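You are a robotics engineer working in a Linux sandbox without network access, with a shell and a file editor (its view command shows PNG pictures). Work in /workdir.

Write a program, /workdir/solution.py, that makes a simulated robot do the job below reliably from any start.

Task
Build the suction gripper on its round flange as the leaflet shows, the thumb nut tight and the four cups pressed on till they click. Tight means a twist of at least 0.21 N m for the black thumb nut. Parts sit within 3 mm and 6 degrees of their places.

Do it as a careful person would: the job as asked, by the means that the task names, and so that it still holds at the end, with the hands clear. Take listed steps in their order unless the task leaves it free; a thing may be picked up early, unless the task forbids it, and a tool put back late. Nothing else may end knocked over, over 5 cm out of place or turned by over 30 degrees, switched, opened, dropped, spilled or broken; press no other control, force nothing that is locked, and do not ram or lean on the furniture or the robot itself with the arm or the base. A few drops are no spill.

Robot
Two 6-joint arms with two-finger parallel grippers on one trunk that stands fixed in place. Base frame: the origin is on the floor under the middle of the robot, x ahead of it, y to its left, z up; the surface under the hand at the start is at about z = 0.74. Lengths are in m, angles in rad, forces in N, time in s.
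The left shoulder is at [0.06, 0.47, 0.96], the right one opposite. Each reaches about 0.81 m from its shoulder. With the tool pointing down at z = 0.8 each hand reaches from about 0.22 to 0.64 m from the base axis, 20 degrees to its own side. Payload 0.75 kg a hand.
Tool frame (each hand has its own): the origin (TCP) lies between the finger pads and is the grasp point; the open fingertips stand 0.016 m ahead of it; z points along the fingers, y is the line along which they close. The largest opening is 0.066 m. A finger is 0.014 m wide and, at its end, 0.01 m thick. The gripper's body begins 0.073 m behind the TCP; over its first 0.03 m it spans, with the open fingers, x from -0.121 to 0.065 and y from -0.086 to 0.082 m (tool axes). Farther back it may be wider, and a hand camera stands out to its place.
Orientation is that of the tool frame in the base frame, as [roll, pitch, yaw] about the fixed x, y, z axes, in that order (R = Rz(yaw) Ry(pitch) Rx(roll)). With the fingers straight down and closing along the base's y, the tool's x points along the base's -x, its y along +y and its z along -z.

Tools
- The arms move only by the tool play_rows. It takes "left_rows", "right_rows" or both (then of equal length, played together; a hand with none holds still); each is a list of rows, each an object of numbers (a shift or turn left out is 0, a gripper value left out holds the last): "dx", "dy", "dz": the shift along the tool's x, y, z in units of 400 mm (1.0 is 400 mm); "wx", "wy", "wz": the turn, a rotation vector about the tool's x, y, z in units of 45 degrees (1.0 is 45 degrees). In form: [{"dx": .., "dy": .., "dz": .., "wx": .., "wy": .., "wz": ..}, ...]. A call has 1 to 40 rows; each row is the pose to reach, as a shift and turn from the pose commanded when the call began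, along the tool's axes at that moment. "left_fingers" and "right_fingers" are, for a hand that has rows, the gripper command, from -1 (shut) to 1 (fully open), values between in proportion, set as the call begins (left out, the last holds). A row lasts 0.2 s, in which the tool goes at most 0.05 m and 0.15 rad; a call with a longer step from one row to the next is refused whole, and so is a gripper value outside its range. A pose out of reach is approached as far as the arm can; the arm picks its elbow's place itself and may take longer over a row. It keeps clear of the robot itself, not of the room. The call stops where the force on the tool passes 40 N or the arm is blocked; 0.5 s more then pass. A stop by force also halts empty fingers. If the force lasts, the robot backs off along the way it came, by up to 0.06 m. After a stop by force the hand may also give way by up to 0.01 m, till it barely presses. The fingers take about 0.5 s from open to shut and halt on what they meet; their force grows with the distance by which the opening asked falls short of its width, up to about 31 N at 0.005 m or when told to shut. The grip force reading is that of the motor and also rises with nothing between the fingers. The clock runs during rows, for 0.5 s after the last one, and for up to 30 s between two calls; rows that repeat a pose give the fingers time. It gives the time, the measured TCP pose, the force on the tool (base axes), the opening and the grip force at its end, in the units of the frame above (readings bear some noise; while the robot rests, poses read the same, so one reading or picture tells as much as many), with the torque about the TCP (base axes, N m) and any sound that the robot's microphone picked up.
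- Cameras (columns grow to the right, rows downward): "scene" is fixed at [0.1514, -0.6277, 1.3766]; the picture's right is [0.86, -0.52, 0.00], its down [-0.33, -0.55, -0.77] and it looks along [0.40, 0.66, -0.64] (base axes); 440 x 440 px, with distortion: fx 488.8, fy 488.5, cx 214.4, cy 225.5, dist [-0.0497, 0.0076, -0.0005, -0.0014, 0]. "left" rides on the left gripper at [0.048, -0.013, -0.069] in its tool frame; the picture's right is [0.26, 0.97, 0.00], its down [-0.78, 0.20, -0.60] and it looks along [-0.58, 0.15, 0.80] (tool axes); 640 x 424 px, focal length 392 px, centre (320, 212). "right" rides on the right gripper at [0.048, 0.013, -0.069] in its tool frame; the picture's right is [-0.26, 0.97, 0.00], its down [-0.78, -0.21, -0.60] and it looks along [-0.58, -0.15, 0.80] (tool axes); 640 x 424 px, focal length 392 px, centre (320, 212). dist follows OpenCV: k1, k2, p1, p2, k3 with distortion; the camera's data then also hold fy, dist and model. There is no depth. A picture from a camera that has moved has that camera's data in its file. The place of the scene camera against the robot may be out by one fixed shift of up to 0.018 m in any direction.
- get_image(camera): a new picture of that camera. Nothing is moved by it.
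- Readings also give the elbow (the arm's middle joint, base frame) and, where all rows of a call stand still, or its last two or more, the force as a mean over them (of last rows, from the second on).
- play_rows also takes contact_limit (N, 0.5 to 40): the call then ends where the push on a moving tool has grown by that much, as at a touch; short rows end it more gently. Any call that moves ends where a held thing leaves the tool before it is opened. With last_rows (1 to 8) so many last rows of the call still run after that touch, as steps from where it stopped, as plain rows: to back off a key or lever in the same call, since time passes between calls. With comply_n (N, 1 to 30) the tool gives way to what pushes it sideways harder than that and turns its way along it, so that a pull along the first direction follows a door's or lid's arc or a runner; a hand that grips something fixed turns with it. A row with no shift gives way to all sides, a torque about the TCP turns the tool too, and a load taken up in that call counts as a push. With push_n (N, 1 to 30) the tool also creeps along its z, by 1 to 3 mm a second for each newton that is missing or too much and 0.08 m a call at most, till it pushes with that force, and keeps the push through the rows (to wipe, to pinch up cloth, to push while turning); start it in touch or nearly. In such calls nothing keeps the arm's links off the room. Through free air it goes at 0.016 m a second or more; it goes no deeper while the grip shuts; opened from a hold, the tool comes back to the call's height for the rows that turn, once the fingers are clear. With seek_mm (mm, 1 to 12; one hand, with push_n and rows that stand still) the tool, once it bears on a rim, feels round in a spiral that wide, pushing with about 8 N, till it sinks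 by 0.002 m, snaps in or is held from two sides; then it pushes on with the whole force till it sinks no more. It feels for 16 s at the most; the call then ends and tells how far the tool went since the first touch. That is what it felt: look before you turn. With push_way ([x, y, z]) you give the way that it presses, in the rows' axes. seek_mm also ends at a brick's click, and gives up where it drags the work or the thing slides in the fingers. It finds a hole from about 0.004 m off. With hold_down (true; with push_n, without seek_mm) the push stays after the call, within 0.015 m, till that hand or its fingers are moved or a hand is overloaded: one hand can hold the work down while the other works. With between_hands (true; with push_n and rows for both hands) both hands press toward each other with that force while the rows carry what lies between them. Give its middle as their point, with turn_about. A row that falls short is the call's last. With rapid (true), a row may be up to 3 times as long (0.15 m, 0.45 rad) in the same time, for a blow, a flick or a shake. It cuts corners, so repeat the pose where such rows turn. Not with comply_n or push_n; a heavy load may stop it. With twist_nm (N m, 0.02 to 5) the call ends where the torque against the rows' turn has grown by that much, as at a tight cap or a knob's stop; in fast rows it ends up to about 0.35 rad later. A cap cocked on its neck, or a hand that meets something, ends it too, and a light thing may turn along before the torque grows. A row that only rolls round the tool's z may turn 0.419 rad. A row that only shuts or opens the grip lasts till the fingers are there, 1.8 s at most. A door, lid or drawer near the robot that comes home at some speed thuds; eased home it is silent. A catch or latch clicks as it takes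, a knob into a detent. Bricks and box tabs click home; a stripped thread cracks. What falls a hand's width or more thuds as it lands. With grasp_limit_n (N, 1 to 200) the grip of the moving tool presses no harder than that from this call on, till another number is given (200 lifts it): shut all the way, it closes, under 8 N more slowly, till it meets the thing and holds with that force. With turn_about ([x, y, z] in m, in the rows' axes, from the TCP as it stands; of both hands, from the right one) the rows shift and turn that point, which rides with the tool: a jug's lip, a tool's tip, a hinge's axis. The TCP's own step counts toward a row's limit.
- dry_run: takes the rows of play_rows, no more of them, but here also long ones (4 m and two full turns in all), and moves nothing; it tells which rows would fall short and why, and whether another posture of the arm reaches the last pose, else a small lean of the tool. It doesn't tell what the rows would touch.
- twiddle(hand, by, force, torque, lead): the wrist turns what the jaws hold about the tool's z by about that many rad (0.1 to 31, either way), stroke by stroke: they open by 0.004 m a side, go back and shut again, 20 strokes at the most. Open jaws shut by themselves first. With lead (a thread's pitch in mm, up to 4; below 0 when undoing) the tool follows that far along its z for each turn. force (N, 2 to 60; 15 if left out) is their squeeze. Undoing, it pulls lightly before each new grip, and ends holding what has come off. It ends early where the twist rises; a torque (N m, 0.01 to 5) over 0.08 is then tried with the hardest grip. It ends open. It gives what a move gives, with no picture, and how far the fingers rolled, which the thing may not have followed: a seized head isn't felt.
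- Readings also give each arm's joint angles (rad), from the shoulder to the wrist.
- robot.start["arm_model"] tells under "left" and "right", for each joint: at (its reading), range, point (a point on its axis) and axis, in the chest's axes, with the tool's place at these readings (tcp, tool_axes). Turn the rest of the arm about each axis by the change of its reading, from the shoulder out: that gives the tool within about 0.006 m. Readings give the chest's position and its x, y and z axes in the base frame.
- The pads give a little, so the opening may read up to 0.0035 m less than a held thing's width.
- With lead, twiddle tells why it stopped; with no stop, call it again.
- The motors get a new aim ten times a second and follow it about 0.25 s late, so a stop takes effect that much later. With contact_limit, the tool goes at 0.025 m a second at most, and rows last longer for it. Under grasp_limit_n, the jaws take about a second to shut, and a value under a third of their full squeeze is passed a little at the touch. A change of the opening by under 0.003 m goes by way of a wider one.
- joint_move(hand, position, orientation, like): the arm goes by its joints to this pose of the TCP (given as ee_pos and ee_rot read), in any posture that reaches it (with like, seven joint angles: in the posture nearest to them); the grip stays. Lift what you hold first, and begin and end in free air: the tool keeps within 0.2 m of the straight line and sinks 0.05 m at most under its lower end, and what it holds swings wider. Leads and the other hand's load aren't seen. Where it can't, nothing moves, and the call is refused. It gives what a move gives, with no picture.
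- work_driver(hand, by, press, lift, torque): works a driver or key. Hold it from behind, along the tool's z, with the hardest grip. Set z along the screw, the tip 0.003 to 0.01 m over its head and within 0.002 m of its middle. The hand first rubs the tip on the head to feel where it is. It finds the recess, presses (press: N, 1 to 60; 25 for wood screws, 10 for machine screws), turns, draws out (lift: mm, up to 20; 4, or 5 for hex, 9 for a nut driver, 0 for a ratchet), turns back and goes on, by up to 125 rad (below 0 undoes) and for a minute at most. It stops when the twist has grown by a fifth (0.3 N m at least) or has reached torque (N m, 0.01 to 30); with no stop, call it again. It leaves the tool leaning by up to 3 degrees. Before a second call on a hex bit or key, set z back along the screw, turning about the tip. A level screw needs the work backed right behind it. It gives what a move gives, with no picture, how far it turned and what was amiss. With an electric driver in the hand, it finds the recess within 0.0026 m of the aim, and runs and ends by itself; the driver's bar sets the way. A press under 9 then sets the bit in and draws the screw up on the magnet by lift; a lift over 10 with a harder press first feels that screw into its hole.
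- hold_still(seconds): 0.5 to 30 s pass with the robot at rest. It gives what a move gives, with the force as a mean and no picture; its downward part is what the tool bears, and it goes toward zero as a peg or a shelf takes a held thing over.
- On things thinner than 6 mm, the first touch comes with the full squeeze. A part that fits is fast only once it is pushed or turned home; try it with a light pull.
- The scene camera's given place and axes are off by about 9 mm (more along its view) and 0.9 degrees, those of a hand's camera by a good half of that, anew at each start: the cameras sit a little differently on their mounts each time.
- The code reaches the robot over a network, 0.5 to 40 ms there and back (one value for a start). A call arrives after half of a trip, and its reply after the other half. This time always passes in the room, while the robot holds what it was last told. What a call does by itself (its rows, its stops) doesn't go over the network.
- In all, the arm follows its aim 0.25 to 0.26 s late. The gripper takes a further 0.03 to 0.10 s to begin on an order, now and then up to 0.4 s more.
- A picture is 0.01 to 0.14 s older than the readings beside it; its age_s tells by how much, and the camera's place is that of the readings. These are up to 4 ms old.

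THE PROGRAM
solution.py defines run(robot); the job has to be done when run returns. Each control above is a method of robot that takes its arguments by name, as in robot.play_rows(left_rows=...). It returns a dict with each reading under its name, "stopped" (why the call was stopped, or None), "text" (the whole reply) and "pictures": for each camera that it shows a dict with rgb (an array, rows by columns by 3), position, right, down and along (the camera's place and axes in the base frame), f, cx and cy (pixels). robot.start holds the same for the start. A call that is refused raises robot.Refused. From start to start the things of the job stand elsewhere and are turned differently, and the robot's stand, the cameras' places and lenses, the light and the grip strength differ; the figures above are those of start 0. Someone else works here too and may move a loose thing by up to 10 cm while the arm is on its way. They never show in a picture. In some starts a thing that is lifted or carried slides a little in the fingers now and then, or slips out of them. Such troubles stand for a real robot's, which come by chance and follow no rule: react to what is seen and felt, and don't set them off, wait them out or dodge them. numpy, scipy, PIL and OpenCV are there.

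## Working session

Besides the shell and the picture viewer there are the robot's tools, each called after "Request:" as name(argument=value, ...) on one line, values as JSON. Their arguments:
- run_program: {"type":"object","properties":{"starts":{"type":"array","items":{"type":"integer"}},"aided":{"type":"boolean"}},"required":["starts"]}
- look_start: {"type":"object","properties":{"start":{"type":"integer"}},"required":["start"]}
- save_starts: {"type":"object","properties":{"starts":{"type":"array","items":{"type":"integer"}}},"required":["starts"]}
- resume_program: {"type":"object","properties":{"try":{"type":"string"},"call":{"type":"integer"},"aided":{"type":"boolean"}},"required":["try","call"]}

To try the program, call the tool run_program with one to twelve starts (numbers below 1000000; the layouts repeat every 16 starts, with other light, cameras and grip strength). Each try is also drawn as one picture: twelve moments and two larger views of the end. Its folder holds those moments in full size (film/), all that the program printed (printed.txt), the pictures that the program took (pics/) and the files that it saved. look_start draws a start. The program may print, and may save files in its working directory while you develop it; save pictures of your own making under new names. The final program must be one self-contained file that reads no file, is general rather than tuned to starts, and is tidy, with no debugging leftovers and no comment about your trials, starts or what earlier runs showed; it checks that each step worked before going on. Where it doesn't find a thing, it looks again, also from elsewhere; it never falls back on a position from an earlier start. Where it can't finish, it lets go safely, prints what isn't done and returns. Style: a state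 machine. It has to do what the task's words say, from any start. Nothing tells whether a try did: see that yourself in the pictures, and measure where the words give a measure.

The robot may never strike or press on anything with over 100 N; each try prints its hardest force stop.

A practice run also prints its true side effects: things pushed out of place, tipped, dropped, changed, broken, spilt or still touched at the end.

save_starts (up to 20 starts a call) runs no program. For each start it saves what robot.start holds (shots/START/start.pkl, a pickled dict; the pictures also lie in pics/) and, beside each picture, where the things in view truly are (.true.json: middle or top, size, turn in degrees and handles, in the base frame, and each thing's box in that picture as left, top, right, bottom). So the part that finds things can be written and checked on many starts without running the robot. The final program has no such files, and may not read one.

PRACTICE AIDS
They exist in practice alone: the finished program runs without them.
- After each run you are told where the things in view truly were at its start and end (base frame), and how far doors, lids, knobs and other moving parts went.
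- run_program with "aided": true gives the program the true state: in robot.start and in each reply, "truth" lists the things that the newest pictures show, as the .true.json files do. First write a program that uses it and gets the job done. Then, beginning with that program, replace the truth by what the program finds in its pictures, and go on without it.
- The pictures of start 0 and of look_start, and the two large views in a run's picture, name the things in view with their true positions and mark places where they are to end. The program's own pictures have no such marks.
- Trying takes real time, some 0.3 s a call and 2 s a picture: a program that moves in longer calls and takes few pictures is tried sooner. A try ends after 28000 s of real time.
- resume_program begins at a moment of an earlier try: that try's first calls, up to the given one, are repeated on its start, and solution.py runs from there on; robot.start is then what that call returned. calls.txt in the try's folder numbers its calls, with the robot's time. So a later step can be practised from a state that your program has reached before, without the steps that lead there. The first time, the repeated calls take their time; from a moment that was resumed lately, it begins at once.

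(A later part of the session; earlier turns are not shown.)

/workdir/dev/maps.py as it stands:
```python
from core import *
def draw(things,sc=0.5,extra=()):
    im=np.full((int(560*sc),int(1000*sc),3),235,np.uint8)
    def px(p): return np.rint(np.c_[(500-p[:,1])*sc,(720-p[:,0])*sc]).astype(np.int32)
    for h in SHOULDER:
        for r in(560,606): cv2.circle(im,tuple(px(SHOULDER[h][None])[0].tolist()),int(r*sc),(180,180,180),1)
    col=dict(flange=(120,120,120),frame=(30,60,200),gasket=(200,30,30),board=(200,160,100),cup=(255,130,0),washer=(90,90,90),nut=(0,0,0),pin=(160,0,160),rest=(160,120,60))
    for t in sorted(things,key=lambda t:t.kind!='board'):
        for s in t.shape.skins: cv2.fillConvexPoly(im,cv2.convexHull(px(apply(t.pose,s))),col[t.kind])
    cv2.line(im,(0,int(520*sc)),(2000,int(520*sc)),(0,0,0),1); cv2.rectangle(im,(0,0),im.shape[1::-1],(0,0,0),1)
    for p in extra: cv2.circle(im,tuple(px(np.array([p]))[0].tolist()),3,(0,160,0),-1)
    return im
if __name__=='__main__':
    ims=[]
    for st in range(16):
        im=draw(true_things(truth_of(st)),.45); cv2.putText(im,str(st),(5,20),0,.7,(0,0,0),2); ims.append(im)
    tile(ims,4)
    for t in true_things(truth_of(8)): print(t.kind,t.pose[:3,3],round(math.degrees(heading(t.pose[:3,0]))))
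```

```bash
cd /workdir; cat src/h_plan.py; cat dev/core.py; cat dev/x1.py dev/p1.py dev/mk.py
```

```text
# ---------------------------------------------------------------- grasps and where they fit


def patch(x0, x1, y0, y1, z, spacing):
    xs, ys = (np.linspace(a, b, 2 + int((b - a) / spacing)) for a, b in ((x0, x1), (y0, y1)))
    return np.array([(x, y, z) for x in xs for y in ys])


FINGER_POINTS = np.vstack([
    patch(np.interp(z, (-58, 16.2), (-28.4, -1.6)), np.interp(z, (-58, 16.2), (23, 8.3)),
          np.interp(z, (-58, 16.2), (7.4, 0)), np.interp(z, (-58, 16.2), (34.7, 2)), z, 4 + (16 - z) / 6)
    for z in (16.2, 12, 7, 1, -6, -14, -24, -35, -46, -58)])
BODY_POINTS = np.vstack([patch(-121, 65, -86, 86, -73, 16), outline(-121, 65, -86, 86, -103, 25)[:, :3],
                         patch(28, 66, -36, 36, -57, 14)] + [ring(0, 0, z, 55, 25)[:, :3] for z in (-150, -200, -240)])
FARTHEST_WRIST = 594.0
LEAST_ROOM = 1.5


def hand_points(opening):
    return np.vstack([*both_fingers(FINGER_POINTS, opening), BODY_POINTS])


@dataclass(eq=False)
class Grasp:
    hold: np.ndarray    # the thing's pose in the tool frame
    width: float
    cost: float         # what speaks against it
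    exact: bool         # whether the thing can be mounted in this grasp
    give: float         # by how much the fingers may stop short


def grasps(spot, pad, width, slants, steepest, cost=0.0, turn=0.0, give=2.0):
    """Grasps with a spot of the thing at the pad point, the hand slanting by these angles about its closing line."""
    found = []
    for slant in slants:
        R = rot_z(turn) @ rot_y(deg(slant)) @ DOWN
        found.append(Grasp(inv(pose(R, spot - R @ pad)), width, cost, abs(slant) <= steepest, give))
    return found


SLANTS = np.arange(-60, 61, 7.5)
GRASPS = {
    "pin": grasps((0, 0, 20.5), (3.3, 0, 13.7), 7.8, SLANTS, 45, give=2.5),
    "gasket": [grasp for x in (0, -14, 14, -29, 29) for grasp in
               grasps((x, 0, 1.5), (3.3, 0, 15.5), 33.6, SLANTS[2:-2], 23 - abs(x), abs(x) / 15, give=3.0)],
    "frame": [grasp for x in (0, -18, 18) for grasp in
              grasps((x, 0, 6), (3.3, 0, 13), 31.8, SLANTS[2:-2], 15 - abs(x), abs(x) / 12)],
    "washer": grasps((0, 0, 1.5), (3.3, 0, 15.5), 24, SLANTS, 23, give=3.0),
    "nut": grasps((0, 0, 7.5), (0, 0, 12), 31.6, [0], 0) + grasps((0, 0, 7.5), (3, 0, 12), 31.6, SLANTS, -1, 0.3),
    "cup": grasps((0, 0, 27), (2, 0, 3), 31, SLANTS, 38, give=5.0)
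    + grasps((0, 0, 6), (3.3, 0, 13), 16.7, np.r_[120:241:7.5], -1, 1.0),
    "flange": grasps((0, 0, 28), (2, 0, 6), 39.8, SLANTS[2:-2], -1)
    + [grasp for turn in range(30, 180, 30) for grasp in
       grasps((0, 0, 62), (3.3, 0, 11), 7.4, SLANTS[2:-2], -1, 4.0, deg(turn))],
}
BOTH_WAYS_UP = ("pin", "gasket", "washer", "nut")
ALL_ROUND = np.arange(0, 2 * math.pi, deg(15))


def spins(kind):
    """The turns about its own axis that leave a thing looking the same."""
    return (0, math.pi) if SHAPES[kind].period else ALL_ROUND


def likenesses(thing):
    """All poses in which the thing would look as it does."""
    T, middle = thing.pose, thing.shape.middle
    if not thing.shape.period:
        T = T @ pose(rot_z(math.atan2(T[2, 1], T[2, 0])))   # one of the spins is to have a level y
    ways = [T, T @ pose(rot_y(math.pi), 2 * middle)] if thing.kind in BOTH_WAYS_UP else [T]
    return [way @ pose(rot_z(spin)) for way in ways if len(ways) == 1 or way[2, 2] > -0.3 for spin in spins(thing.kind)]


def backed(T, distance):
    return shifted(T, -distance * T[:3, 2])


def wrist_of(arm, T):
    return T[:3, 3] - WRIST_TO_TCP * T[:3, 2] - SHOULDER[arm.side] - arm.errors[:3]


def strain(arm, T):
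    """What speaks against a pose of the hand: its lean, a stretched arm, joints near their limits."""
    lean, reach = math.pi - lean_of(T), norm(wrist_of(arm, T))
    if lean > deg(56) or reach > FARTHEST_WRIST:
        return math.inf
    slack = arm.slack(T)
    if slack < 0.1:
        return math.inf
    return (lean / deg(22)) ** 2 + (max(reach - 530, 0) / 25) ** 2 + 4 * max(0.6 - slack, 0) ** 2


def reach_of(arm, xy):
    return norm(xy - SHOULDER[arm.side][:2], axis=-1)


@dataclass
class Stance:
    """Poses of the hand and the thing, how far the fingers are to open there, and what speaks against it."""
    cost: float = math.inf
    tool: np.ndarray = None
    thing: np.ndarray = None
    opening: float = 0.0


@dataclass(eq=False)
class Seat:
    """Where a part belongs on the flange or the frame."""
    kind: str
    base: str
    place: tuple
    entry: float        # how far above its seat the part meets the hole, stud or barb
    enough: float       # how near to its seat it has to be brought
    part: Thing = None
    fast: bool = False  # whether the part has clicked or been tightened
    tries: int = 0


def leaflet():
    return ([Seat("pin", "flange", (x, 0, 28), 14, 5) for x in (-HOLE_X, HOLE_X)]
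            + [Seat("gasket", "flange", (0, 0, 42), 32, 5), Seat("frame", "flange", (0, 0, 46), 28, 2),
               Seat("washer", "flange", (0, 0, 58), 16, 4), Seat("nut", "flange", (0, 0, 62), 12, 8.5)]
            + [Seat("cup", "frame", (x, y, 25.2), 11, 0) for x, y in BARBS])


@dataclass
class Errand:
    """A thing to be taken to its seat, or else to a spot on the table."""
    cost: float = math.inf
    arm: Arm = None
    thing: Thing = None
    grasp: Grasp = None
    take: Stance = None
    seat: Seat = None
    spot: np.ndarray = None
    tilt: float = 0.0


def cheapest(options):
    return min(options, key=lambda option: option.cost)


class Planner:
    """Finds errands, and poses for them that are in reach and keep clear of everything."""

    def __init__(self, scene):
        self.scene = scene
        self.arms = list(scene.arms.values())

    def seat_pose(self, seat):
        base = self.scene.all(seat.base)[0].pose
        return pose(rot_z(heading(base[:3, 0])), apply(base, seat.place))

    # stances

    def over_floor(self, T, opening):
        """The pose, drawn back as far as it takes to keep the fingertips off the floor; and how far that is."""
        points = apply(T, np.vstack(both_fingers(FINGER_POINTS, opening)))
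        short = max((self.scene.floor(points) + 0.7 - points[:, 2]).max(), 0) / -T[2, 2]
        return backed(T, short), short

    def crowding(self, T, opening, ignored=()):
        """What speaks against the hand being at T and backing away from there."""
        points = apply(T, hand_points(opening))
        body = points[-len(BODY_POINTS):]
        room = min(self.scene.room(np.vstack([points, points - 25 * T[:3, 2]]), ignored),
                   (body[:, 2] - self.scene.floor(body)).min() - 4)
        return math.inf if room < LEAST_ROOM else max(9 - room, 0) ** 2 / 10

    def stance(self, arm, grasp, poses, bound, ignored=(), clear_by=0.0):
        """The best way to hold a thing in one of these poses, if one costs less than the bound."""
        best, tools = Stance(bound), [T @ inv(grasp.hold) for T in poses]
        for cost, k in sorted((strain(arm, T), k) for k, T in enumerate(tools)):
            for spare in (16, 10, 6):
                if cost >= best.cost:
                    break
                opening = min(grasp.width + spare, WIDEST)
                T, short = self.over_floor(tools[k], opening)
                if short <= grasp.give:
                    crowding = self.crowding(shifted(T, UP * clear_by), opening, ignored)
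                    best = cheapest([best, Stance(cost + short / 3 + crowding, T, poses[k], opening)])
        return best if best.tool is not None else Stance()

    def taking(self, arm, thing, grasp, bound=math.inf):
        return self.stance(arm, grasp, likenesses(thing), bound)

    def mounting(self, arm, thing, grasp, seat, bound=math.inf):
        poses = [self.seat_pose(seat) @ pose(rot_z(spin)) for spin in spins(seat.kind)]
        return self.stance(arm, grasp, poses, bound, thing.group, 7.0)

    def leaving(self, arm, thing, grasp, xy, tilt, bound=math.inf):
        """The stance with the thing on the table, tilted by that angle about the closing line."""
        poses = [resting(thing.kind, rot_z(turn) @ rot_y(tip), xy, TABLE) for turn in ALL_ROUND for tip in {tilt, -tilt}]
        return self.stance(arm, grasp, poses, bound, thing.group)

    # errands

    def direct(self, things, seats):
        """The best errand that takes one of the things to one of the seats."""
        best = Errand()
        for grasp in sorted((g for g in GRASPS[seats[0].kind] if g.exact), key=lambda g: g.hold[2, 2]):
            for arm in self.arms:
                takes = [self.taking(arm, thing, grasp, best.cost) for thing in things]
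                take, thing = min(zip(takes, things), key=lambda pair: pair[0].cost)
                for seat in seats if take.cost < best.cost else ():
                    cost = take.cost + grasp.cost
                    cost += self.mounting(arm, thing, grasp, seat, best.cost - cost).cost
                    best = cheapest([best, Errand(cost, arm, thing, grasp, take, seat)])
        return best

    def to_spot(self, thing, arm, spots, costs, tilts=(0.0,)):
        """The best errand that takes the thing to one of the spots, each of which has its cost."""
        shortlist, costs = [], costs.copy()
        while len(shortlist) < 6 and costs.min() < math.inf:
            shortlist.append((costs.min(), spots[costs.argmin()]))
            costs[norm(spots - shortlist[-1][1], axis=1) < 35] = math.inf
        best = Errand()
        for grasp in sorted(GRASPS[thing.kind], key=lambda g: g.cost + g.hold[2, 2]):
            take = self.taking(arm, thing, grasp, best.cost - grasp.cost)
            for (cost, spot), tilt in ((pair, tilt) for pair in shortlist for tilt in tilts):
                cost += take.cost + grasp.cost + 4 * tilt
                if cost < best.cost:
                    cost += self.leaving(arm, thing, grasp, spot, tilt, best.cost - cost).cost
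                    best = cheapest([best, Errand(cost, arm, thing, grasp, take, None, spot, tilt)])
        return best

    def relay(self, thing, seats):
        """The best errand that stands the thing upright and in the open for an arm that reaches the seats."""
        spots, room = self.free_spots(thing)
        near = {arm: min(reach_of(arm, self.seat_pose(seat)[:2, 3]) for seat in seats) for arm in self.arms}
        builders = [arm for arm in self.arms if near[arm] <= max(min(near.values()), 550)]
        costs = np.where(room > 8, np.maximum(45 - room, 0) ** 2 / 200, math.inf)
        costs += np.maximum(np.min([reach_of(arm, spots) for arm in builders], 0) - 500, 0) ** 2 / 900
        costs += norm(spots - thing.middle[:2], axis=1) / 500
        tilts = (0.0, deg(110)) if thing.kind == "cup" and lean_of(thing.pose) > deg(120) else (0.0,)
        return cheapest(self.to_spot(thing, arm, spots, costs + np.maximum(reach_of(arm, spots) - 520, 0) ** 2 / 1500, tilts)
                        for arm in self.arms)

    def move_flange(self, flange, parts):
        """An errand that takes the flange to a better place for building, if there is one worth the trouble."""
        spots, room = self.free_spots(flange, flange.middle[:2])
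        reaches = {arm: reach_of(arm, spots) for arm in self.arms}
        costs = np.where((room > 8) & (spots[:, 0] > 280), np.maximum(45 - room, 0) ** 2 / 400, math.inf)
        costs += np.maximum(np.min(list(reaches.values()), 0) - 500, 0) ** 2 / 900
        for part in parts:
            fetcher = min(self.arms, key=lambda arm: reach_of(arm, part.middle[:2]))
            costs += np.clip((reaches[fetcher] - 540) / 30, 0, 1)
        worth = np.where(costs < costs[-1] - 2, costs, math.inf)
        return cheapest(self.to_spot(flange, arm, spots, worth + np.maximum(reaches[arm] - 560, 0) ** 2 / 900)
                        for arm in self.arms)

    def free_spots(self, thing, *more):
        """Spots on the mat, and how far the thing would there be from the others."""
        spots = np.array([(x, y) for x in np.arange(265, 530, 10.0) for y in np.arange(-380, 381, 10.0)] + list(more))
        free = cv2.distanceTransform((self.scene.open & (self.scene.heights == 0)).astype(np.uint8), cv2.DIST_L2, 3)
        cells = np.rint((spots - CHART_FROM) / CELL).astype(int)
        room = free[cells[:, 1], cells[:, 0]] * CELL
        for other in self.scene.things:
            if other not in thing.group:
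                shadow = cv2.convexHull(other.skin[:, :2].astype(np.float32))
                room = np.minimum(room, [-cv2.pointPolygonTest(shadow, spot, True) for spot in spots.tolist()])
        return spots, room - max(member.shape.radius for member in thing.group)
import glob,pickle,os
for _f in sorted(glob.glob('/workdir/src/[a-y]_*.py')): exec(compile(open(_f).read(),_f,'exec'),globals())
np.set_printoptions(precision=3,suppress=True,linewidth=170)
def kind_of(n):
    for k,w in(('flange','gripper flange'),('frame','cup frame'),('gasket','gasket'),('board','parts board'),('cup','suction cup'),('washer','thick washer'),('nut','thumb nut'),('pin','dowel'),('rest','rest block')):
        if w in n: return k
def true_things(tr):
    return [Thing(kind_of(t['name']),pose(rot_z(deg(t['yaw'])),[t['centre'][0]*1000,t['centre'][1]*1000,t['foot_top_z'][0]*1000])) for t in tr if kind_of(t['name'])]
def dots(im,uv,col=(255,0,255),sc=1,r=12):
    for u,v in uv:
        if abs(u)<3000 and abs(v)<3000: cv2.circle(im,(int(((u+.5)*sc-.5)*16),int(((v+.5)*sc-.5)*16)),r,col,-1,cv2.LINE_AA,4)
def tile(ims,cols=3,sc=1,out='/workdir/pics/a.png'):
    ims=list(ims)
    while len(ims)%cols: ims.append(0*ims[0])
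    cv2.imwrite(out,cv2.resize(np.vstack([np.hstack(ims[i:i+cols]) for i in range(0,len(ims),cols)])[...,::-1],None,fx=sc,fy=sc,interpolation=cv2.INTER_AREA))
def old_views(run):
    L=pickle.load(open(f'/workdir/runs/{run}/log.pkl','rb')); out=[]
    for tag,r,x in L:
        if tag.startswith('pic') and 'scene' not in tag:
            h=tag[4:]; out.append(View(r['pictures'][h],h,inverse(h,read_pose(x,h)),x[h+'_gripper_width']*1000)); out[-1].read=x
    return L,out
def camnom(h):
    s=1 if h=='left' else -1
    u,_,v=np.linalg.svd(np.array([[.2562*s,.9666,0],[-.7755,.2055*s,-.597],[-.577,.153*s,.802]]).T)
    return pose(u@v,[47.9,-12.9*s,-69.2])

RUNS={1:'007_start1',**{k:f'008_start{k}' for k in(16,19,21,22,23,26,27,28,29,30,31)}}
class Fake:
    def __init__(s,start): s.start=start
def survey_data(st):
    out,start=pickle.load(open(f'/workdir/runs/{RUNS[st]}/views.pkl','rb')); return out,start
def truth_of(st):
    d={}
    for f in glob.glob(f'/workdir/shots/{st%16}/pics/*.true.json'):
        import json; j=json.load(open(f))
        for t in (j if isinstance(j,list) else j['things']): d[t['name'],tuple(np.round(t['centre'],2))]=t
    return list(d.values())
def load_survey(st):
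    out,start=survey_data(st); arms={h:Arm(Fake(start),h) for h in('left','right')}; V=[]
    for h,a in arms.items():
        W=[]
        for p,side,q,o in out:
            if side==h and o>60:
                v=View(p,h,q,o); w=v.mat_white(); v.white=a.white=a.white if w is None else w; W.append(v)
        a.find_mount(W)
        for v in W: a.place(v)
        V+=W
    return arms,V

LOG=[None]
def log(*a):
    if LOG[0]: print(*a,file=LOG[0],flush=True)
class Counted:
    def __init__(s,robot,n=0): s.r,s.n,s.start,s.Refused=robot,n,robot.start,robot.Refused; s.f=open('replies.txt','w')
    def __getattr__(s,k):
        if k.startswith('__'): raise AttributeError(k)
        def call(**kw):
            r=getattr(s.r,k)(**kw); s.n+=1; s.last=r
            print('#',s.n,k,{a:(len(b) if a.endswith('rows') and isinstance(b,list) else b) for a,b in kw.items()},file=s.f)
            if k!='get_image': print('  ',' | '.join(l for l in r['text'].split('\n') if not any(w in l for w in('joint angles','elbow','chest','_ee_','wrist_torque')))[:700],file=s.f)
            s.f.flush(); return r
        return call
def checkpoint(robot,state,name=None):
    import copyreg,io
    class P(pickle.Pickler):
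        def persistent_id(s,o): return 'robot' if o is robot else None
    with open(f'ck_{name or robot.n}.pkl','wb') as f: P(f).dump((robot.n,state))
    log('checkpoint',name,robot.n)
def restore(robot,path):
    class U(pickle.Unpickler):
        def persistent_load(s,p): return robot
    n,state=U(open('/workdir/runs/'+path,'rb')).load()
    if robot is not None: robot.n=n
    return state
def _vstate(s): return {k:v for k,v in s.__dict__.items() if k not in('smooth','_flow','_colours')}
def _vset(s,d): s.__dict__.update(d); s._flow,s._colours={},{}; s.smooth=cv2.GaussianBlur(np.sqrt(s.rgb.astype(np.float32)+8)*22,(0,0),0.7)
View.__getstate__=_vstate; View.__setstate__=_vset
def overlay(v,things,sc=1):
    im=cv2.resize(v.rgb,None,fx=sc,fy=sc,interpolation=cv2.INTER_CUBIC) if sc!=1 else v.rgb.copy()
    for t in filter(v.sees,things): dots(im,v.project(apply(t.pose,v.facing(t,things)[:,:3])),sc=sc)
    return im
def guarded(fn):
    def run(robot):
        LOG[0]=open('log.txt','w')
        try: fn(Counted(robot))
        except Exception as e:
            import traceback; log(traceback.format_exc()); print("ERR",repr(e)[:200])
    return run
SURVEY=[(270,320,940,-15,30),(280,360,920,-20,-45),(380,230,960,5,-95),(470,310,900,-20,30),(420,120,920,-20,30),(500,40,930,25,105),(270,30,930,-15,-15)]
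def do_survey(robot):
    arms={h:Arm(robot,h) for h in('left','right')}; V=[a.view(robot.start['pictures'][h]) for h,a in arms.items()]
    for h,s in(('left',1),('right',-1)): arms[h].jump(arms[h].facing((300,s*400,1000)))
    for h,s in(('left',1),('right',-1)):
        a=arms[h]
        for x,y,z,l,r in SURVEY: a.move(a.facing((x,s*y,z),deg(l),deg(s*r))); V.append(a.look())
        a.move(a.facing((300,s*400,1000)))
    S=Scene(arms); S.study(V); return S,V
def at_tip(R,p): return pose(R,np.asarray(p,float)-R@TIP)
def down(yaw): return rot_z(yaw)@DOWN
def state(a): return ('tip',apply(a.tool,TIP).round(1),'F',a.force.round(1),'M',a.torque.round(2),'w %.1f'%a.opening,'g',a.reply[a.side+'_grip_force'],a.reply['stopped'])
SNAPS=[]
def snap(a,things):
    v=a.look(); SNAPS.append((v,[Thing(t.kind,t.pose.copy()) for t in things])); pickle.dump(SNAPS,open('snaps.pkl','wb')); return v
from core import *
def near_yaw(a,T,period=math.pi):
    h=heading(T[:2,3]-SHOULDER[a.side][:2]); return wrap(heading(T[:3,0])-h,period)+h
def err(a,P,pt): return (rot_z(-a.joints[0])@(apply(a.tool,pt)-apply(P,pt))).round(1)
def tail(a): return ' | '.join(l for l in a.reply['text'].split('\n') if not l.startswith(('t:','left_','right_','chest','left joints','right joints')))[:400]
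def st(a): return 'F %s M %s w %.1f g %.0f'%(a.force.round(1),a.torque.round(2),a.opening,a.reply[a.side+'_grip_force'])
def keep(v,S): SNAPS.append((v,[Thing(x.kind,x.pose.copy()) for x in S.things])); pickle.dump(SNAPS,open('snaps.pkl','wb'))
def refind(S,t,v):
    off=grid(12,1.5); t.pose=shifted(t.pose,off[support(t,[v],S.things,off,2.0).argmax()]); fit(t,[v],S.things,STANDING); return support(t,[v],S.things)[0]
def rise(a,z=880): a.move(shifted(a.tool,UP*max(z-a.tool[2,3],1)))
def pick(S,a,t,yaw,h,opening,push,lean=0):
    def G_(): return at_tip(rot_z(yaw)@rot_y(-lean)@DOWN,t.pose[:3,3]+UP*h)
    rise(a); G=G_(); a.move(shifted(G,UP*110),shifted(G,UP*50),opening=opening)
    for k in range(3):
        old=t.pose; v=a.look(); sc=refind(S,t,v); keep(v,S); log('seen',t.kind,gap(old,t.pose)[[0,1,5]],round(sc,2))
        if sc<0.4:
            a.move(shifted(G,UP*170),opening=66); V=[a.look()]
            for d in((-30,60,0),(-30,-60,0)): a.move(shifted(G,UP*170+d)); V.append(a.look())
            S.things.remove(t); n=len(S.things); S.search(t.kind,V); t.pose=S.things.pop(n).pose; S.things.append(t); G=G_(); a.move(shifted(G,UP*110),shifted(G,UP*50),opening=opening); continue
        if t.shape.period: yaw=wrap(heading(t.pose[:3,0])-yaw,math.pi)+yaw
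        G=G_()
        if k and norm(gap(old,t.pose)[:2])<1.5: break
        a.move(shifted(G,UP*(30-3*k)))
    for z in (10,3,0): a.move(shifted(G,UP*z),pace=8); log('  down',z,err(a,shifted(G,UP*z),TIP),st(a))
    for k in range(3):
        if err(a,G,TIP)[2]>1: a.move(G); log('  more',err(a,G,TIP),st(a))
    a.grip(0); log('shut',err(a,G,TIP),st(a),tail(a))
    held=inv(a.tool)@t.pose; held[1,3]=0
    a.move(shifted(G,UP*20),pace=10); rise(a); t.pose=a.tool@held; log('lifted',st(a))
    v=a.look(); fit(t,[v],S.things,np.r_[2,2,2,.05,.05,.05]); log('in hand',gap(held,inv(a.tool)@t.pose),support(t,[v],S.things)); keep(v,S)
    return inv(a.tool)@t.pose
def over(S,a,t,held,spot,yaw):
    fl=S.all('flange')[0]; pt=held[:3,3]
    def place(): 
        now=heading((a.tool@held)[:3,0])+wrap(yaw-heading(-a.tool[:3,0]))
        want=wrap(heading(fl.pose[:3,0])-now,math.pi)+now if t.shape.period else now
        return pose(rot_z(want),apply(fl.pose,spot))@inv(held)
    P=place(); a.move(shifted(P,UP*(a.tool[2,3]+10-P[2,3])),shifted(P,UP*25)); t.pose=a.tool@held
    v=a.look(); old=fl.pose; fit(fl,[v],S.things,STANDING); log('flange',gap(old,fl.pose),support(fl,[v],S.things)); P=place(); keep(v,S)
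    [(a.move(shifted(P,UP*z),pace=8),log('  down',z,err(a,shifted(P,UP*z),pt))) for z in (14,8,4,1.5)]; log('near',err(a,P,pt),gap(P,a.tool)[3:],st(a))
    return P
def put(S,a,t,held,spot,yaw,push,seek,need):
    pt=held[:3,3]
    for k in range(3):
        P=over(S,a,t,held,spot,yaw)
        a.push(push,seek_mm=seek); t.pose=a.tool@held; log('seek',err(a,P,pt),gap(P,a.tool)[3:],st(a),tail(a)); snap(a,S.things)
        if err(a,P,pt)[2]<-need: return P
        rise(a); t.pose=a.tool@held; v=a.look(); fit(t,[v],S.things,np.r_[2,2,2,.05,.05,.05]); log('in hand',gap(held,inv(a.tool)@t.pose)); held=inv(a.tool)@t.pose; pt=held[:3,3]
    raise RuntimeError('no seat')
def leave(S,a,t,spot,more=10):
    fl=S.all('flange')[0]; a.grip(a.opening+more,3); a.move(shifted(a.tool,UP*70)); t.pose=pose(fl.pose[:3,:3],apply(fl.pose,spot)); snap(a,S.things)

def set_down(S,a,t,held,xy,yaw):
    now=heading((a.tool@held)[:3,0])+wrap(yaw-heading(-a.tool[:3,0]))
    P=pose(rot_z(now),[*xy,TABLE])@inv(held); a.move(shifted(P,UP*100),shifted(P,UP*20))
    for z in (8,2,0): a.move(shifted(P,UP*z),pace=8); log('  down',z,err(a,shifted(P,UP*z),held[:3,3]),st(a))
    t.pose=pose(rot_z(now),(a.tool@held)[:3,3]*(1,1,0)+UP*TABLE); a.grip(a.opening+10); a.move(shifted(P,UP*100))
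# offline: play the plan on a surveyed scene
from core import *
from maps import draw
import sys,time
def load(st):
    S,V=pickle.load(open(f'/workdir/dev/scene{st}.pkl','rb'))
    for t in S.things: t.riders=[]
    S.map_heights(V); return S,V
def desc(e,P):
    if e.cost==math.inf: return 'none'
    sl=math.degrees(math.acos(np.clip(-e.grasp.hold[2,2],-1,1)))
    return '%s %-6s (%d,%d) cost %.1f take %.1f lean %d open %d slant %d -> %s'%(e.arm.side[0],e.thing.kind,*e.thing.middle[:2],e.cost,e.take.cost,math.degrees(math.pi-lean_of(e.take.tool)),e.take.opening-e.grasp.width,sl,'seat' if e.seat else (e.spot,round(e.tilt,1)))
if __name__=='__main__':
  ims=[]
  for st in map(int,sys.argv[1:]):
    S,V=load(st); P=Planner(S); seats=leaflet(); fl=S.all('flange')[0]; print('== start',st,st%16); t0=time.time()
    def loose(k): return [t for t in S.all(k) if t not in fl.riders]
    e=P.move_flange(fl,[t for t in S.things if t.kind in GRASPS and t is not fl]); print(desc(e,P)); ex=[]
    if e.cost<math.inf: fl.put(P.leaving(e.arm,fl,e.grasp,e.spot,0).thing)
    im=draw(S.things,.45); 
    for n in range(25):
        todo=[s for s in seats if not s.part]
        if not todo: break
        todo=[s for s in todo if s.kind==todo[0].kind]; L=loose(todo[0].kind)
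        e=d=P.direct(L,todo)
        if e.cost>7:
            e=cheapest(P.relay(t,todo) for t in L); print('   direct:',desc(d,P))
        print(desc(e,P))
        if e.cost==math.inf:
            t=L[0]; todo[0].part=t; t.put(P.seat_pose(todo[0])); fl.riders.append(t); continue
        if e.seat: e.seat.part=e.thing; e.thing.put(P.seat_pose(e.seat)); fl.riders.append(e.thing)
        else:
            T=P.leaving(e.arm,e.thing,e.grasp,e.spot,e.tilt).thing
            if e.tilt: T=resting('cup',rot_z(heading(T[:3,2]))@rot_y(deg(70)),e.spot,TABLE)
            e.thing.put(T); ex.append(e.spot)
    print('time',round(time.time()-t0)); ims.append(im)
from core import *
import sys
for st in map(int,sys.argv[1:]):
    arms,V=load_survey(st); S=Scene(arms); S.study(V)
    for a in arms.values(): a.robot=None
    pickle.dump((S,V),open(f'/workdir/dev/scene{st}.pkl','wb'))
    for t in S.things:
        if t.tipped: print(st,t.kind,t.pose[:3,3].round(1),'z of axes',t.pose[2,:3].round(2))
```

View /workdir/start0/pics/000_scene.png

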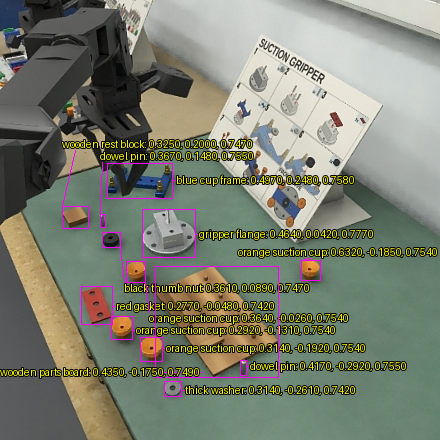

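```bash
cd /workdir; cat solution.py; ls runs; cat dev/maps.py dev/snaps.py; grep -n -i "twiddle" -A2 runs/016_start24/replies.txt | cut -c1-900; sed -n 1,12p runs/016_start24/replies.txt | cut -c1-600
```

```text
import sys; sys.path.insert(0,'/workdir/dev')
from x1 import *
def still(a,tag): a.reply=a.robot.hold_still(seconds=1); log(tag,a.reply.get('left_mean force'))
@guarded
def run(robot):
    S,V=do_survey(robot); checkpoint(robot,S,'survey')
    a=S.arms['left']; fl=S.all('flange')[0]; yaw=near_yaw(a,fl.pose)
    G=at_tip(down(yaw),fl.pose[:3,3]+UP*100); a.move(shifted(G,UP*50),G); still(a,'empty down'); a.move(shifted(G,UP*30)); still(a,'empty up')
    held=pick(S,a,fl,yaw,25,60,0); still(a,'flange up'); a.move(shifted(a.tool,-UP*30)); still(a,'flange down')
    set_down(S,a,fl,held,(440,150),yaw); v=a.look(); log(refind(S,fl,v),fl.pose[:3,3]); keep(v,S)
    # cup on the frame
    fr=S.all('frame')[0]; t=min(S.all('cup'),key=lambda t:t.pose[0,3]); y=deg(-30)
    held=pick(S,a,t,y,13,50,0); pt=held[:3,3]
    barb=min((apply(fr.pose,[*b,BARB_TOP]) for b in BARBS),key=lambda p:norm(p-SHOULDER['left']))
    P=pose(rot_z(heading((a.tool@held)[:3,0])),barb)@inv(held); a.move(shifted(P,UP*80),shifted(P,UP*25)); t.pose=a.tool@held; snap(a,S.things)
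    for z in (14,8,4,1.5,-1,-3,-5,-7,-9,-11,-12): a.move(shifted(P,UP*z),pace=8); log('  down',z,err(a,P,pt),st(a),tail(a))
    t.pose=a.tool@held; snap(a,S.things)
    for f in (4,8,12,16): a.push(f,rows=12); log('push',f,err(a,P,pt),st(a),a.reply.get('left_mean force'),tail(a)); t.pose=a.tool@held; snap(a,S.things)
    a.grip(50); a.move(shifted(P,UP*70)); t.pose=pose(None,barb-UP*11); snap(a,S.things)
    # nut on the bare stud
    t=S.all('nut')[0]; held=pick(S,a,t,deg(0),3,50,0); pt=held[:3,3]; yaw=deg(-40)
    P=over(S,a,t,held,[0,0,STUD_TOP],yaw)
    a.push(3,rows=12); t.pose=a.tool@held; log('push',err(a,P,pt),gap(P,a.tool)[3:],st(a),tail(a)); snap(a,S.things)
    checkpoint(robot,(S,held,P),'nut')
    for k in range(8):
        a.reply=robot.twiddle(hand='left',by=(4,10,31,31,31,31,31,10)[k],force=15,torque=0.3,lead=1.25); a.aim=a.joints
        log('twiddle',err(a,P,pt),gap(P,a.tool)[3:],st(a),tail(a)); t.pose=a.tool@held; snap(a,S.things)
    a.move(shifted(a.tool,UP*70)); v=snap(a,S.things); fit(fl,[v],S.things,STANDING); log(fl.pose[:3,3],heading(fl.pose[:3,0]))
002_start0
003_start2
004_start0
004_start2
004_start4
005_start0
005_start2
005_start4
006_start1
006_start10
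006_start11
006_start14
006_start3
006_start5
006_start6
006_start7
007_start1
008_start16
008_start19
008_start21
008_start22
008_start23
008_start26
008_start27
008_start28
008_start29
008_start30
008_start31
009_start30
010_start30
011_start30
011_start33
012_start30
013_start30
014_start30
015_start30
016_start24
from core import *
def draw(things,sc=0.5,extra=()):
    im=np.full((int(560*sc),int(1000*sc),3),235,np.uint8)
    def px(p): return np.rint(np.c_[(500-p[:,1])*sc,(720-p[:,0])*sc]).astype(np.int32)
    for h in SHOULDER:
        for r in(560,606): cv2.circle(im,tuple(px(SHOULDER[h][None])[0].tolist()),int(r*sc),(180,180,180),1)
    col=dict(flange=(120,120,120),frame=(30,60,200),gasket=(200,30,30),board=(200,160,100),cup=(255,130,0),washer=(90,90,90),nut=(0,0,0),pin=(160,0,160),rest=(160,120,60))
    for t in sorted(things,key=lambda t:t.kind!='board'):
        for s in t.shape.skins: cv2.fillConvexPoly(im,cv2.convexHull(px(apply(t.pose,s))),col[t.kind])
    cv2.line(im,(0,int(520*sc)),(2000,int(520*sc)),(0,0,0),1); cv2.rectangle(im,(0,0),im.shape[1::-1],(0,0,0),1)
    for p in extra: cv2.circle(im,tuple(px(np.array([p]))[0].tolist()),3,(0,160,0),-1)
    return im
if __name__=='__main__':
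    ims=[]
    for st in range(16):
        im=draw(true_things(truth_of(st)),.45); cv2.putText(im,str(st),(5,20),0,.7,(0,0,0),2); ims.append(im)
    tile(ims,4)
    for t in true_things(truth_of(8)): print(t.kind,t.pose[:3,3],round(math.degrees(heading(t.pose[:3,0]))))
from core import *
import sys
S=pickle.load(open(f'/workdir/runs/{sys.argv[1]}/snaps.pkl','rb')); sel=eval('S['+sys.argv[2]+']') if ':' in sys.argv[2] else [S[int(k)] for k in sys.argv[2].split(',')]
crop=len(sys.argv)>4
tile([(overlay(v,t,2)[:500,250:1050] if crop else overlay(v,t)) for v,t in sel],int(sys.argv[3]),float(sys.argv[4]) if crop else .8)
208:# 121 twiddle {'hand': 'left', 'by': 4, 'force': 15, 'torque': 0.3, 'lead': 1.25}
209-   t: 214.0 | left_ft_force: [2.6, -1.8, 0.0] | left_mean force: [2.64, -2.25, -0.43] | left_gripper_width: 0.0658 | left_grip_force: 0.0 | right_ft_force: [-0.6, 0.2, -0.2] | right_mean force: [-0.03, -0.26, 0.0] | right_gripper_width: 0.0661 | right_grip_force: 0.0 | stops so far: 1 | fingers rolled: 3.997 | strokes: 3
210-# 122 get_image {'camera': 'left'}
211:# 123 twiddle {'hand': 'left', 'by': 10, 'force': 15, 'torque': 0.3, 'lead': 1.25}
212-   t: 257.4 | left_ft_force: [-2.2, 2.1, 0.5] | left_mean force: [-2.42, 2.11, -0.7] | left_gripper_width: 0.0479 | left_grip_force: 0.1 | right_ft_force: [-1.3, 0.5, 0.4] | right_mean force: [0.03, -0.1, -0.15] | right_gripper_width: 0.0661 | right_grip_force: 0.1 | stops so far: 1 | fingers rolled: 10.001 | strokes: 5
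213-# 124 get_image {'camera': 'left'}
214:# 125 twiddle {'hand': 'left', 'by': 31, 'force': 15, 'torque': 0.3, 'lead': 1.25}
215-   t: 287.1 | left_ft_force: [1.8, -1.3, 2.4] | left_mean force: [1.23, -1.34, 1.72] | left_gripper_width: 0.0005 | left_grip_force: 9.7 | right_ft_force: [-0.5, 0.0, 0.9] | right_mean force: [0.11, 0.04, -0.25] | right_gripper_width: 0.0661 | right_grip_force: 0.0 | stops so far: 1 | fingers rolled: 1.047 | strokes: 1 | stopped: the grip shut on nothing
216-# 126 get_image {'camera': 'left'}
217:# 127 twiddle {'hand': 'left', 'by': 31, 'force': 15, 'torque': 0.3, 'lead': 1.25}
218-   t: 289.1 | left_ft_force: [1.3, -2.0, 1.8] | left_mean force: [0.95, -1.08, 2.38] | left_gripper_width: 0.0005 | left_grip_force: 9.8 | right_ft_force: [0.4, 0.0, -0.7] | right_mean force: [-0.18, -0.04, 0.0] | right_gripper_width: 0.0661 | right_grip_force: 0.1 | stops so far: 1 | fingers rolled: 0.0 | strokes: 0 | stopped: the jaws are shut, and hold nothing
219-# 128 get_image {'camera': 'left'}
220:# 129 twiddle {'hand': 'left', 'by': 31, 'force': 15, 'torque': 0.3, 'lead': 1.25}
221-   t: 291.3 | left_ft_force: [0.5, -0.7, 2.5] | left_mean force: [1.1, -0.99, 2.26] | left_gripper_width: 0.0005 | left_grip_force: 9.4 | right_ft_force: [0.1, 1.2, 0.3] | right_mean force: [0.06, 0.05, 0.0] | right_gripper_width: 0.0661 | right_grip_force: 0.0 | stops so far: 1 | fingers rolled: 0.0 | strokes: 0 | stopped: the jaws are shut, and hold nothing
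222-# 130 get_image {'camera': 'left'}
223:# 131 twiddle {'hand': 'left', 'by': 31, 'force': 15, 'torque': 0.3, 'lead': 1.25}
224-   t: 293.4 | left_ft_force: [0.2, -0.5, 1.5] | left_mean force: [0.7, -0.98, 2.36] | left_gripper_width: 0.0005 | left_grip_force: 10.2 | right_ft_force: [-0.1, -0.2, 0.9] | right_mean force: [-0.16, 0.26, 0.17] | right_gripper_width: 0.0661 | right_grip_force: 0.1 | stops so far: 1 | fingers rolled: 0.0 | strokes: 0 | stopped: the jaws are shut, and hold nothing
225-# 132 get_image {'camera': 'left'}
226:# 133 twiddle {'hand': 'left', 'by': 31, 'force': 15, 'torque': 0.3, 'lead': 1.25}
227-   t: 295.5 | left_ft_force: [0.6, -0.8, 2.7] | left_mean force: [0.59, -1.22, 2.23] | left_gripper_width: 0.0005 | left_grip_force: 9.5 | right_ft_force: [1.2, 0.9, 0.2] | right_mean force: [-0.03, 0.02, -0.19] | right_gripper_width: 0.0661 | right_grip_force: 0.0 | stops so far: 1 | fingers rolled: 0.0 | strokes: 0 | stopped: the jaws are shut, and hold nothing
228-# 134 get_image {'camera': 'left'}
229:# 135 twiddle {'hand': 'left', 'by': 10, 'force': 15, 'torque': 0.3, 'lead': 1.25}
230-   t: 297.6 | left_ft_force: [0.8, -1.3, 2.5] | left_mean force: [0.49, -0.81, 1.82] | left_gripper_width: 0.0005 | left_grip_force: 10.0 | right_ft_force: [0.2, -0.2, -0.5] | right_mean force: [-0.14, 0.06, -0.2] | right_gripper_width: 0.0661 | right_grip_force: 0.1 | stops so far: 1 | fingers rolled: 0.0 | strokes: 0 | stopped: the jaws are shut, and hold nothing
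231-# 136 get_image {'camera': 'left'}
# 1 joint_move {'hand': 'left', 'position': [0.29999999999999993, 0.4, 1.0], 'orientation': [3.141592653589793, -3.935246325369529e-16, 2.8577985443814655], 'like': [0.592, 0.239, 0.0, 1.4, 0.0, 1.515, 0.59]}
   t: 1.6 | left_ft_force: [3.6, -0.9, 0.4] | left_gripper_width: 0.0659 | left_grip_force: 0.0 | right_ft_force: [0.3, 0.7, 0.9] | right_gripper_width: 0.0661 | right_grip_force: 0.1
# 2 joint_move {'hand': 'right', 'position': [0.29999999999999993, -0.4, 1.0], 'orientation': [-3.141592653589793, -3.935246325369529e-16, -2.8577985443814655], 'like': [0.918, 0.358, 0.0, 1.274, 0.0, 1.524, 0.918]}
   t: 3.3 | left_ft_force: [2.6, -0.1, 1.5] | left_gripper_width: 0.0659 | left_grip_force: 0.0 | right_ft_force: [2.8, 2.2, 1.5] | right_gripper_width: 0.0661 | right_grip_force: 0.1
# 3 play_rows {'left_rows': 10}
   t: 5.8 | left_ft_force: [-2.1, 1.4, -0.1] | left_gripper_width: 0.0659 | left_grip_force: 0.0 | right_ft_force: [3.6, 1.2, 0.4] | right_gripper_width: 0.0661 | right_grip_force: 0.1 | left joints allow a turn about the tool's z of: [3.491, -2.443]
# 4 get_image {'camera': 'left'}
# 5 play_rows {'left_rows': 14}
   t: 9.2 | left_ft_force: [-0.9, 1.2, -0.7] | left_gripper_width: 0.0659 | left_grip_force: 0.0 | right_ft_force: [2.9, 1.3, -0.3] | right_gripper_width: 0.0661 | right_grip_force: 0.1 | left joints allow a turn about the tool's z of: [2.269, -3.84]
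# 6 get_image {'camera': 'left'}
# 7 play_rows {'left_rows': 13}
   t: 12.4 | left_ft_force: [-2.3, 1.0, -0.9] | left_gripper_width: 0.0659 | left_grip_force: 0.1 | right_ft_force: [3.6, 1.0, 0.5] | right_gripper_width: 0.0661 | right_grip_force: 0.1 | left joints allow a turn about the tool's z of: [1.396, -4.712]
```

```bash
cd /workdir/dev; export OMP_NUM_THREADS=1 OPENBLAS_NUM_THREADS=1; python3 maps.py >/dev/null; grep -n "heard" ../runs/016_start24/replies.txt | cut -c1-100,250-600; grep -o "| [a-z_ ']*:" ../runs/01[2-6]*/replies.txt | cut -d: -f2 | sort | uniq -c
```

```text
148:   t: 140.7 | left_ft_force: [-5.1, 1.2, 1.1] | left_gripper_width: 0.0303 | left_grip_force: 33, -3.316] | heard: snap | stops so far: 1
      8 | fingers rolled
      1 | heard
    444 | left joints allow a turn about the tool's z of
    506 | left_ft_force
    506 | left_grip_force
    506 | left_gripper_width
     72 | left_mean force
     32 | right joints allow a turn about the tool's z of
    506 | right_ft_force
    506 | right_grip_force
    506 | right_gripper_width
     72 | right_mean force
      6 | stopped
    112 | stops so far
      8 | strokes
     19 | the left tool went since the first touch
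```

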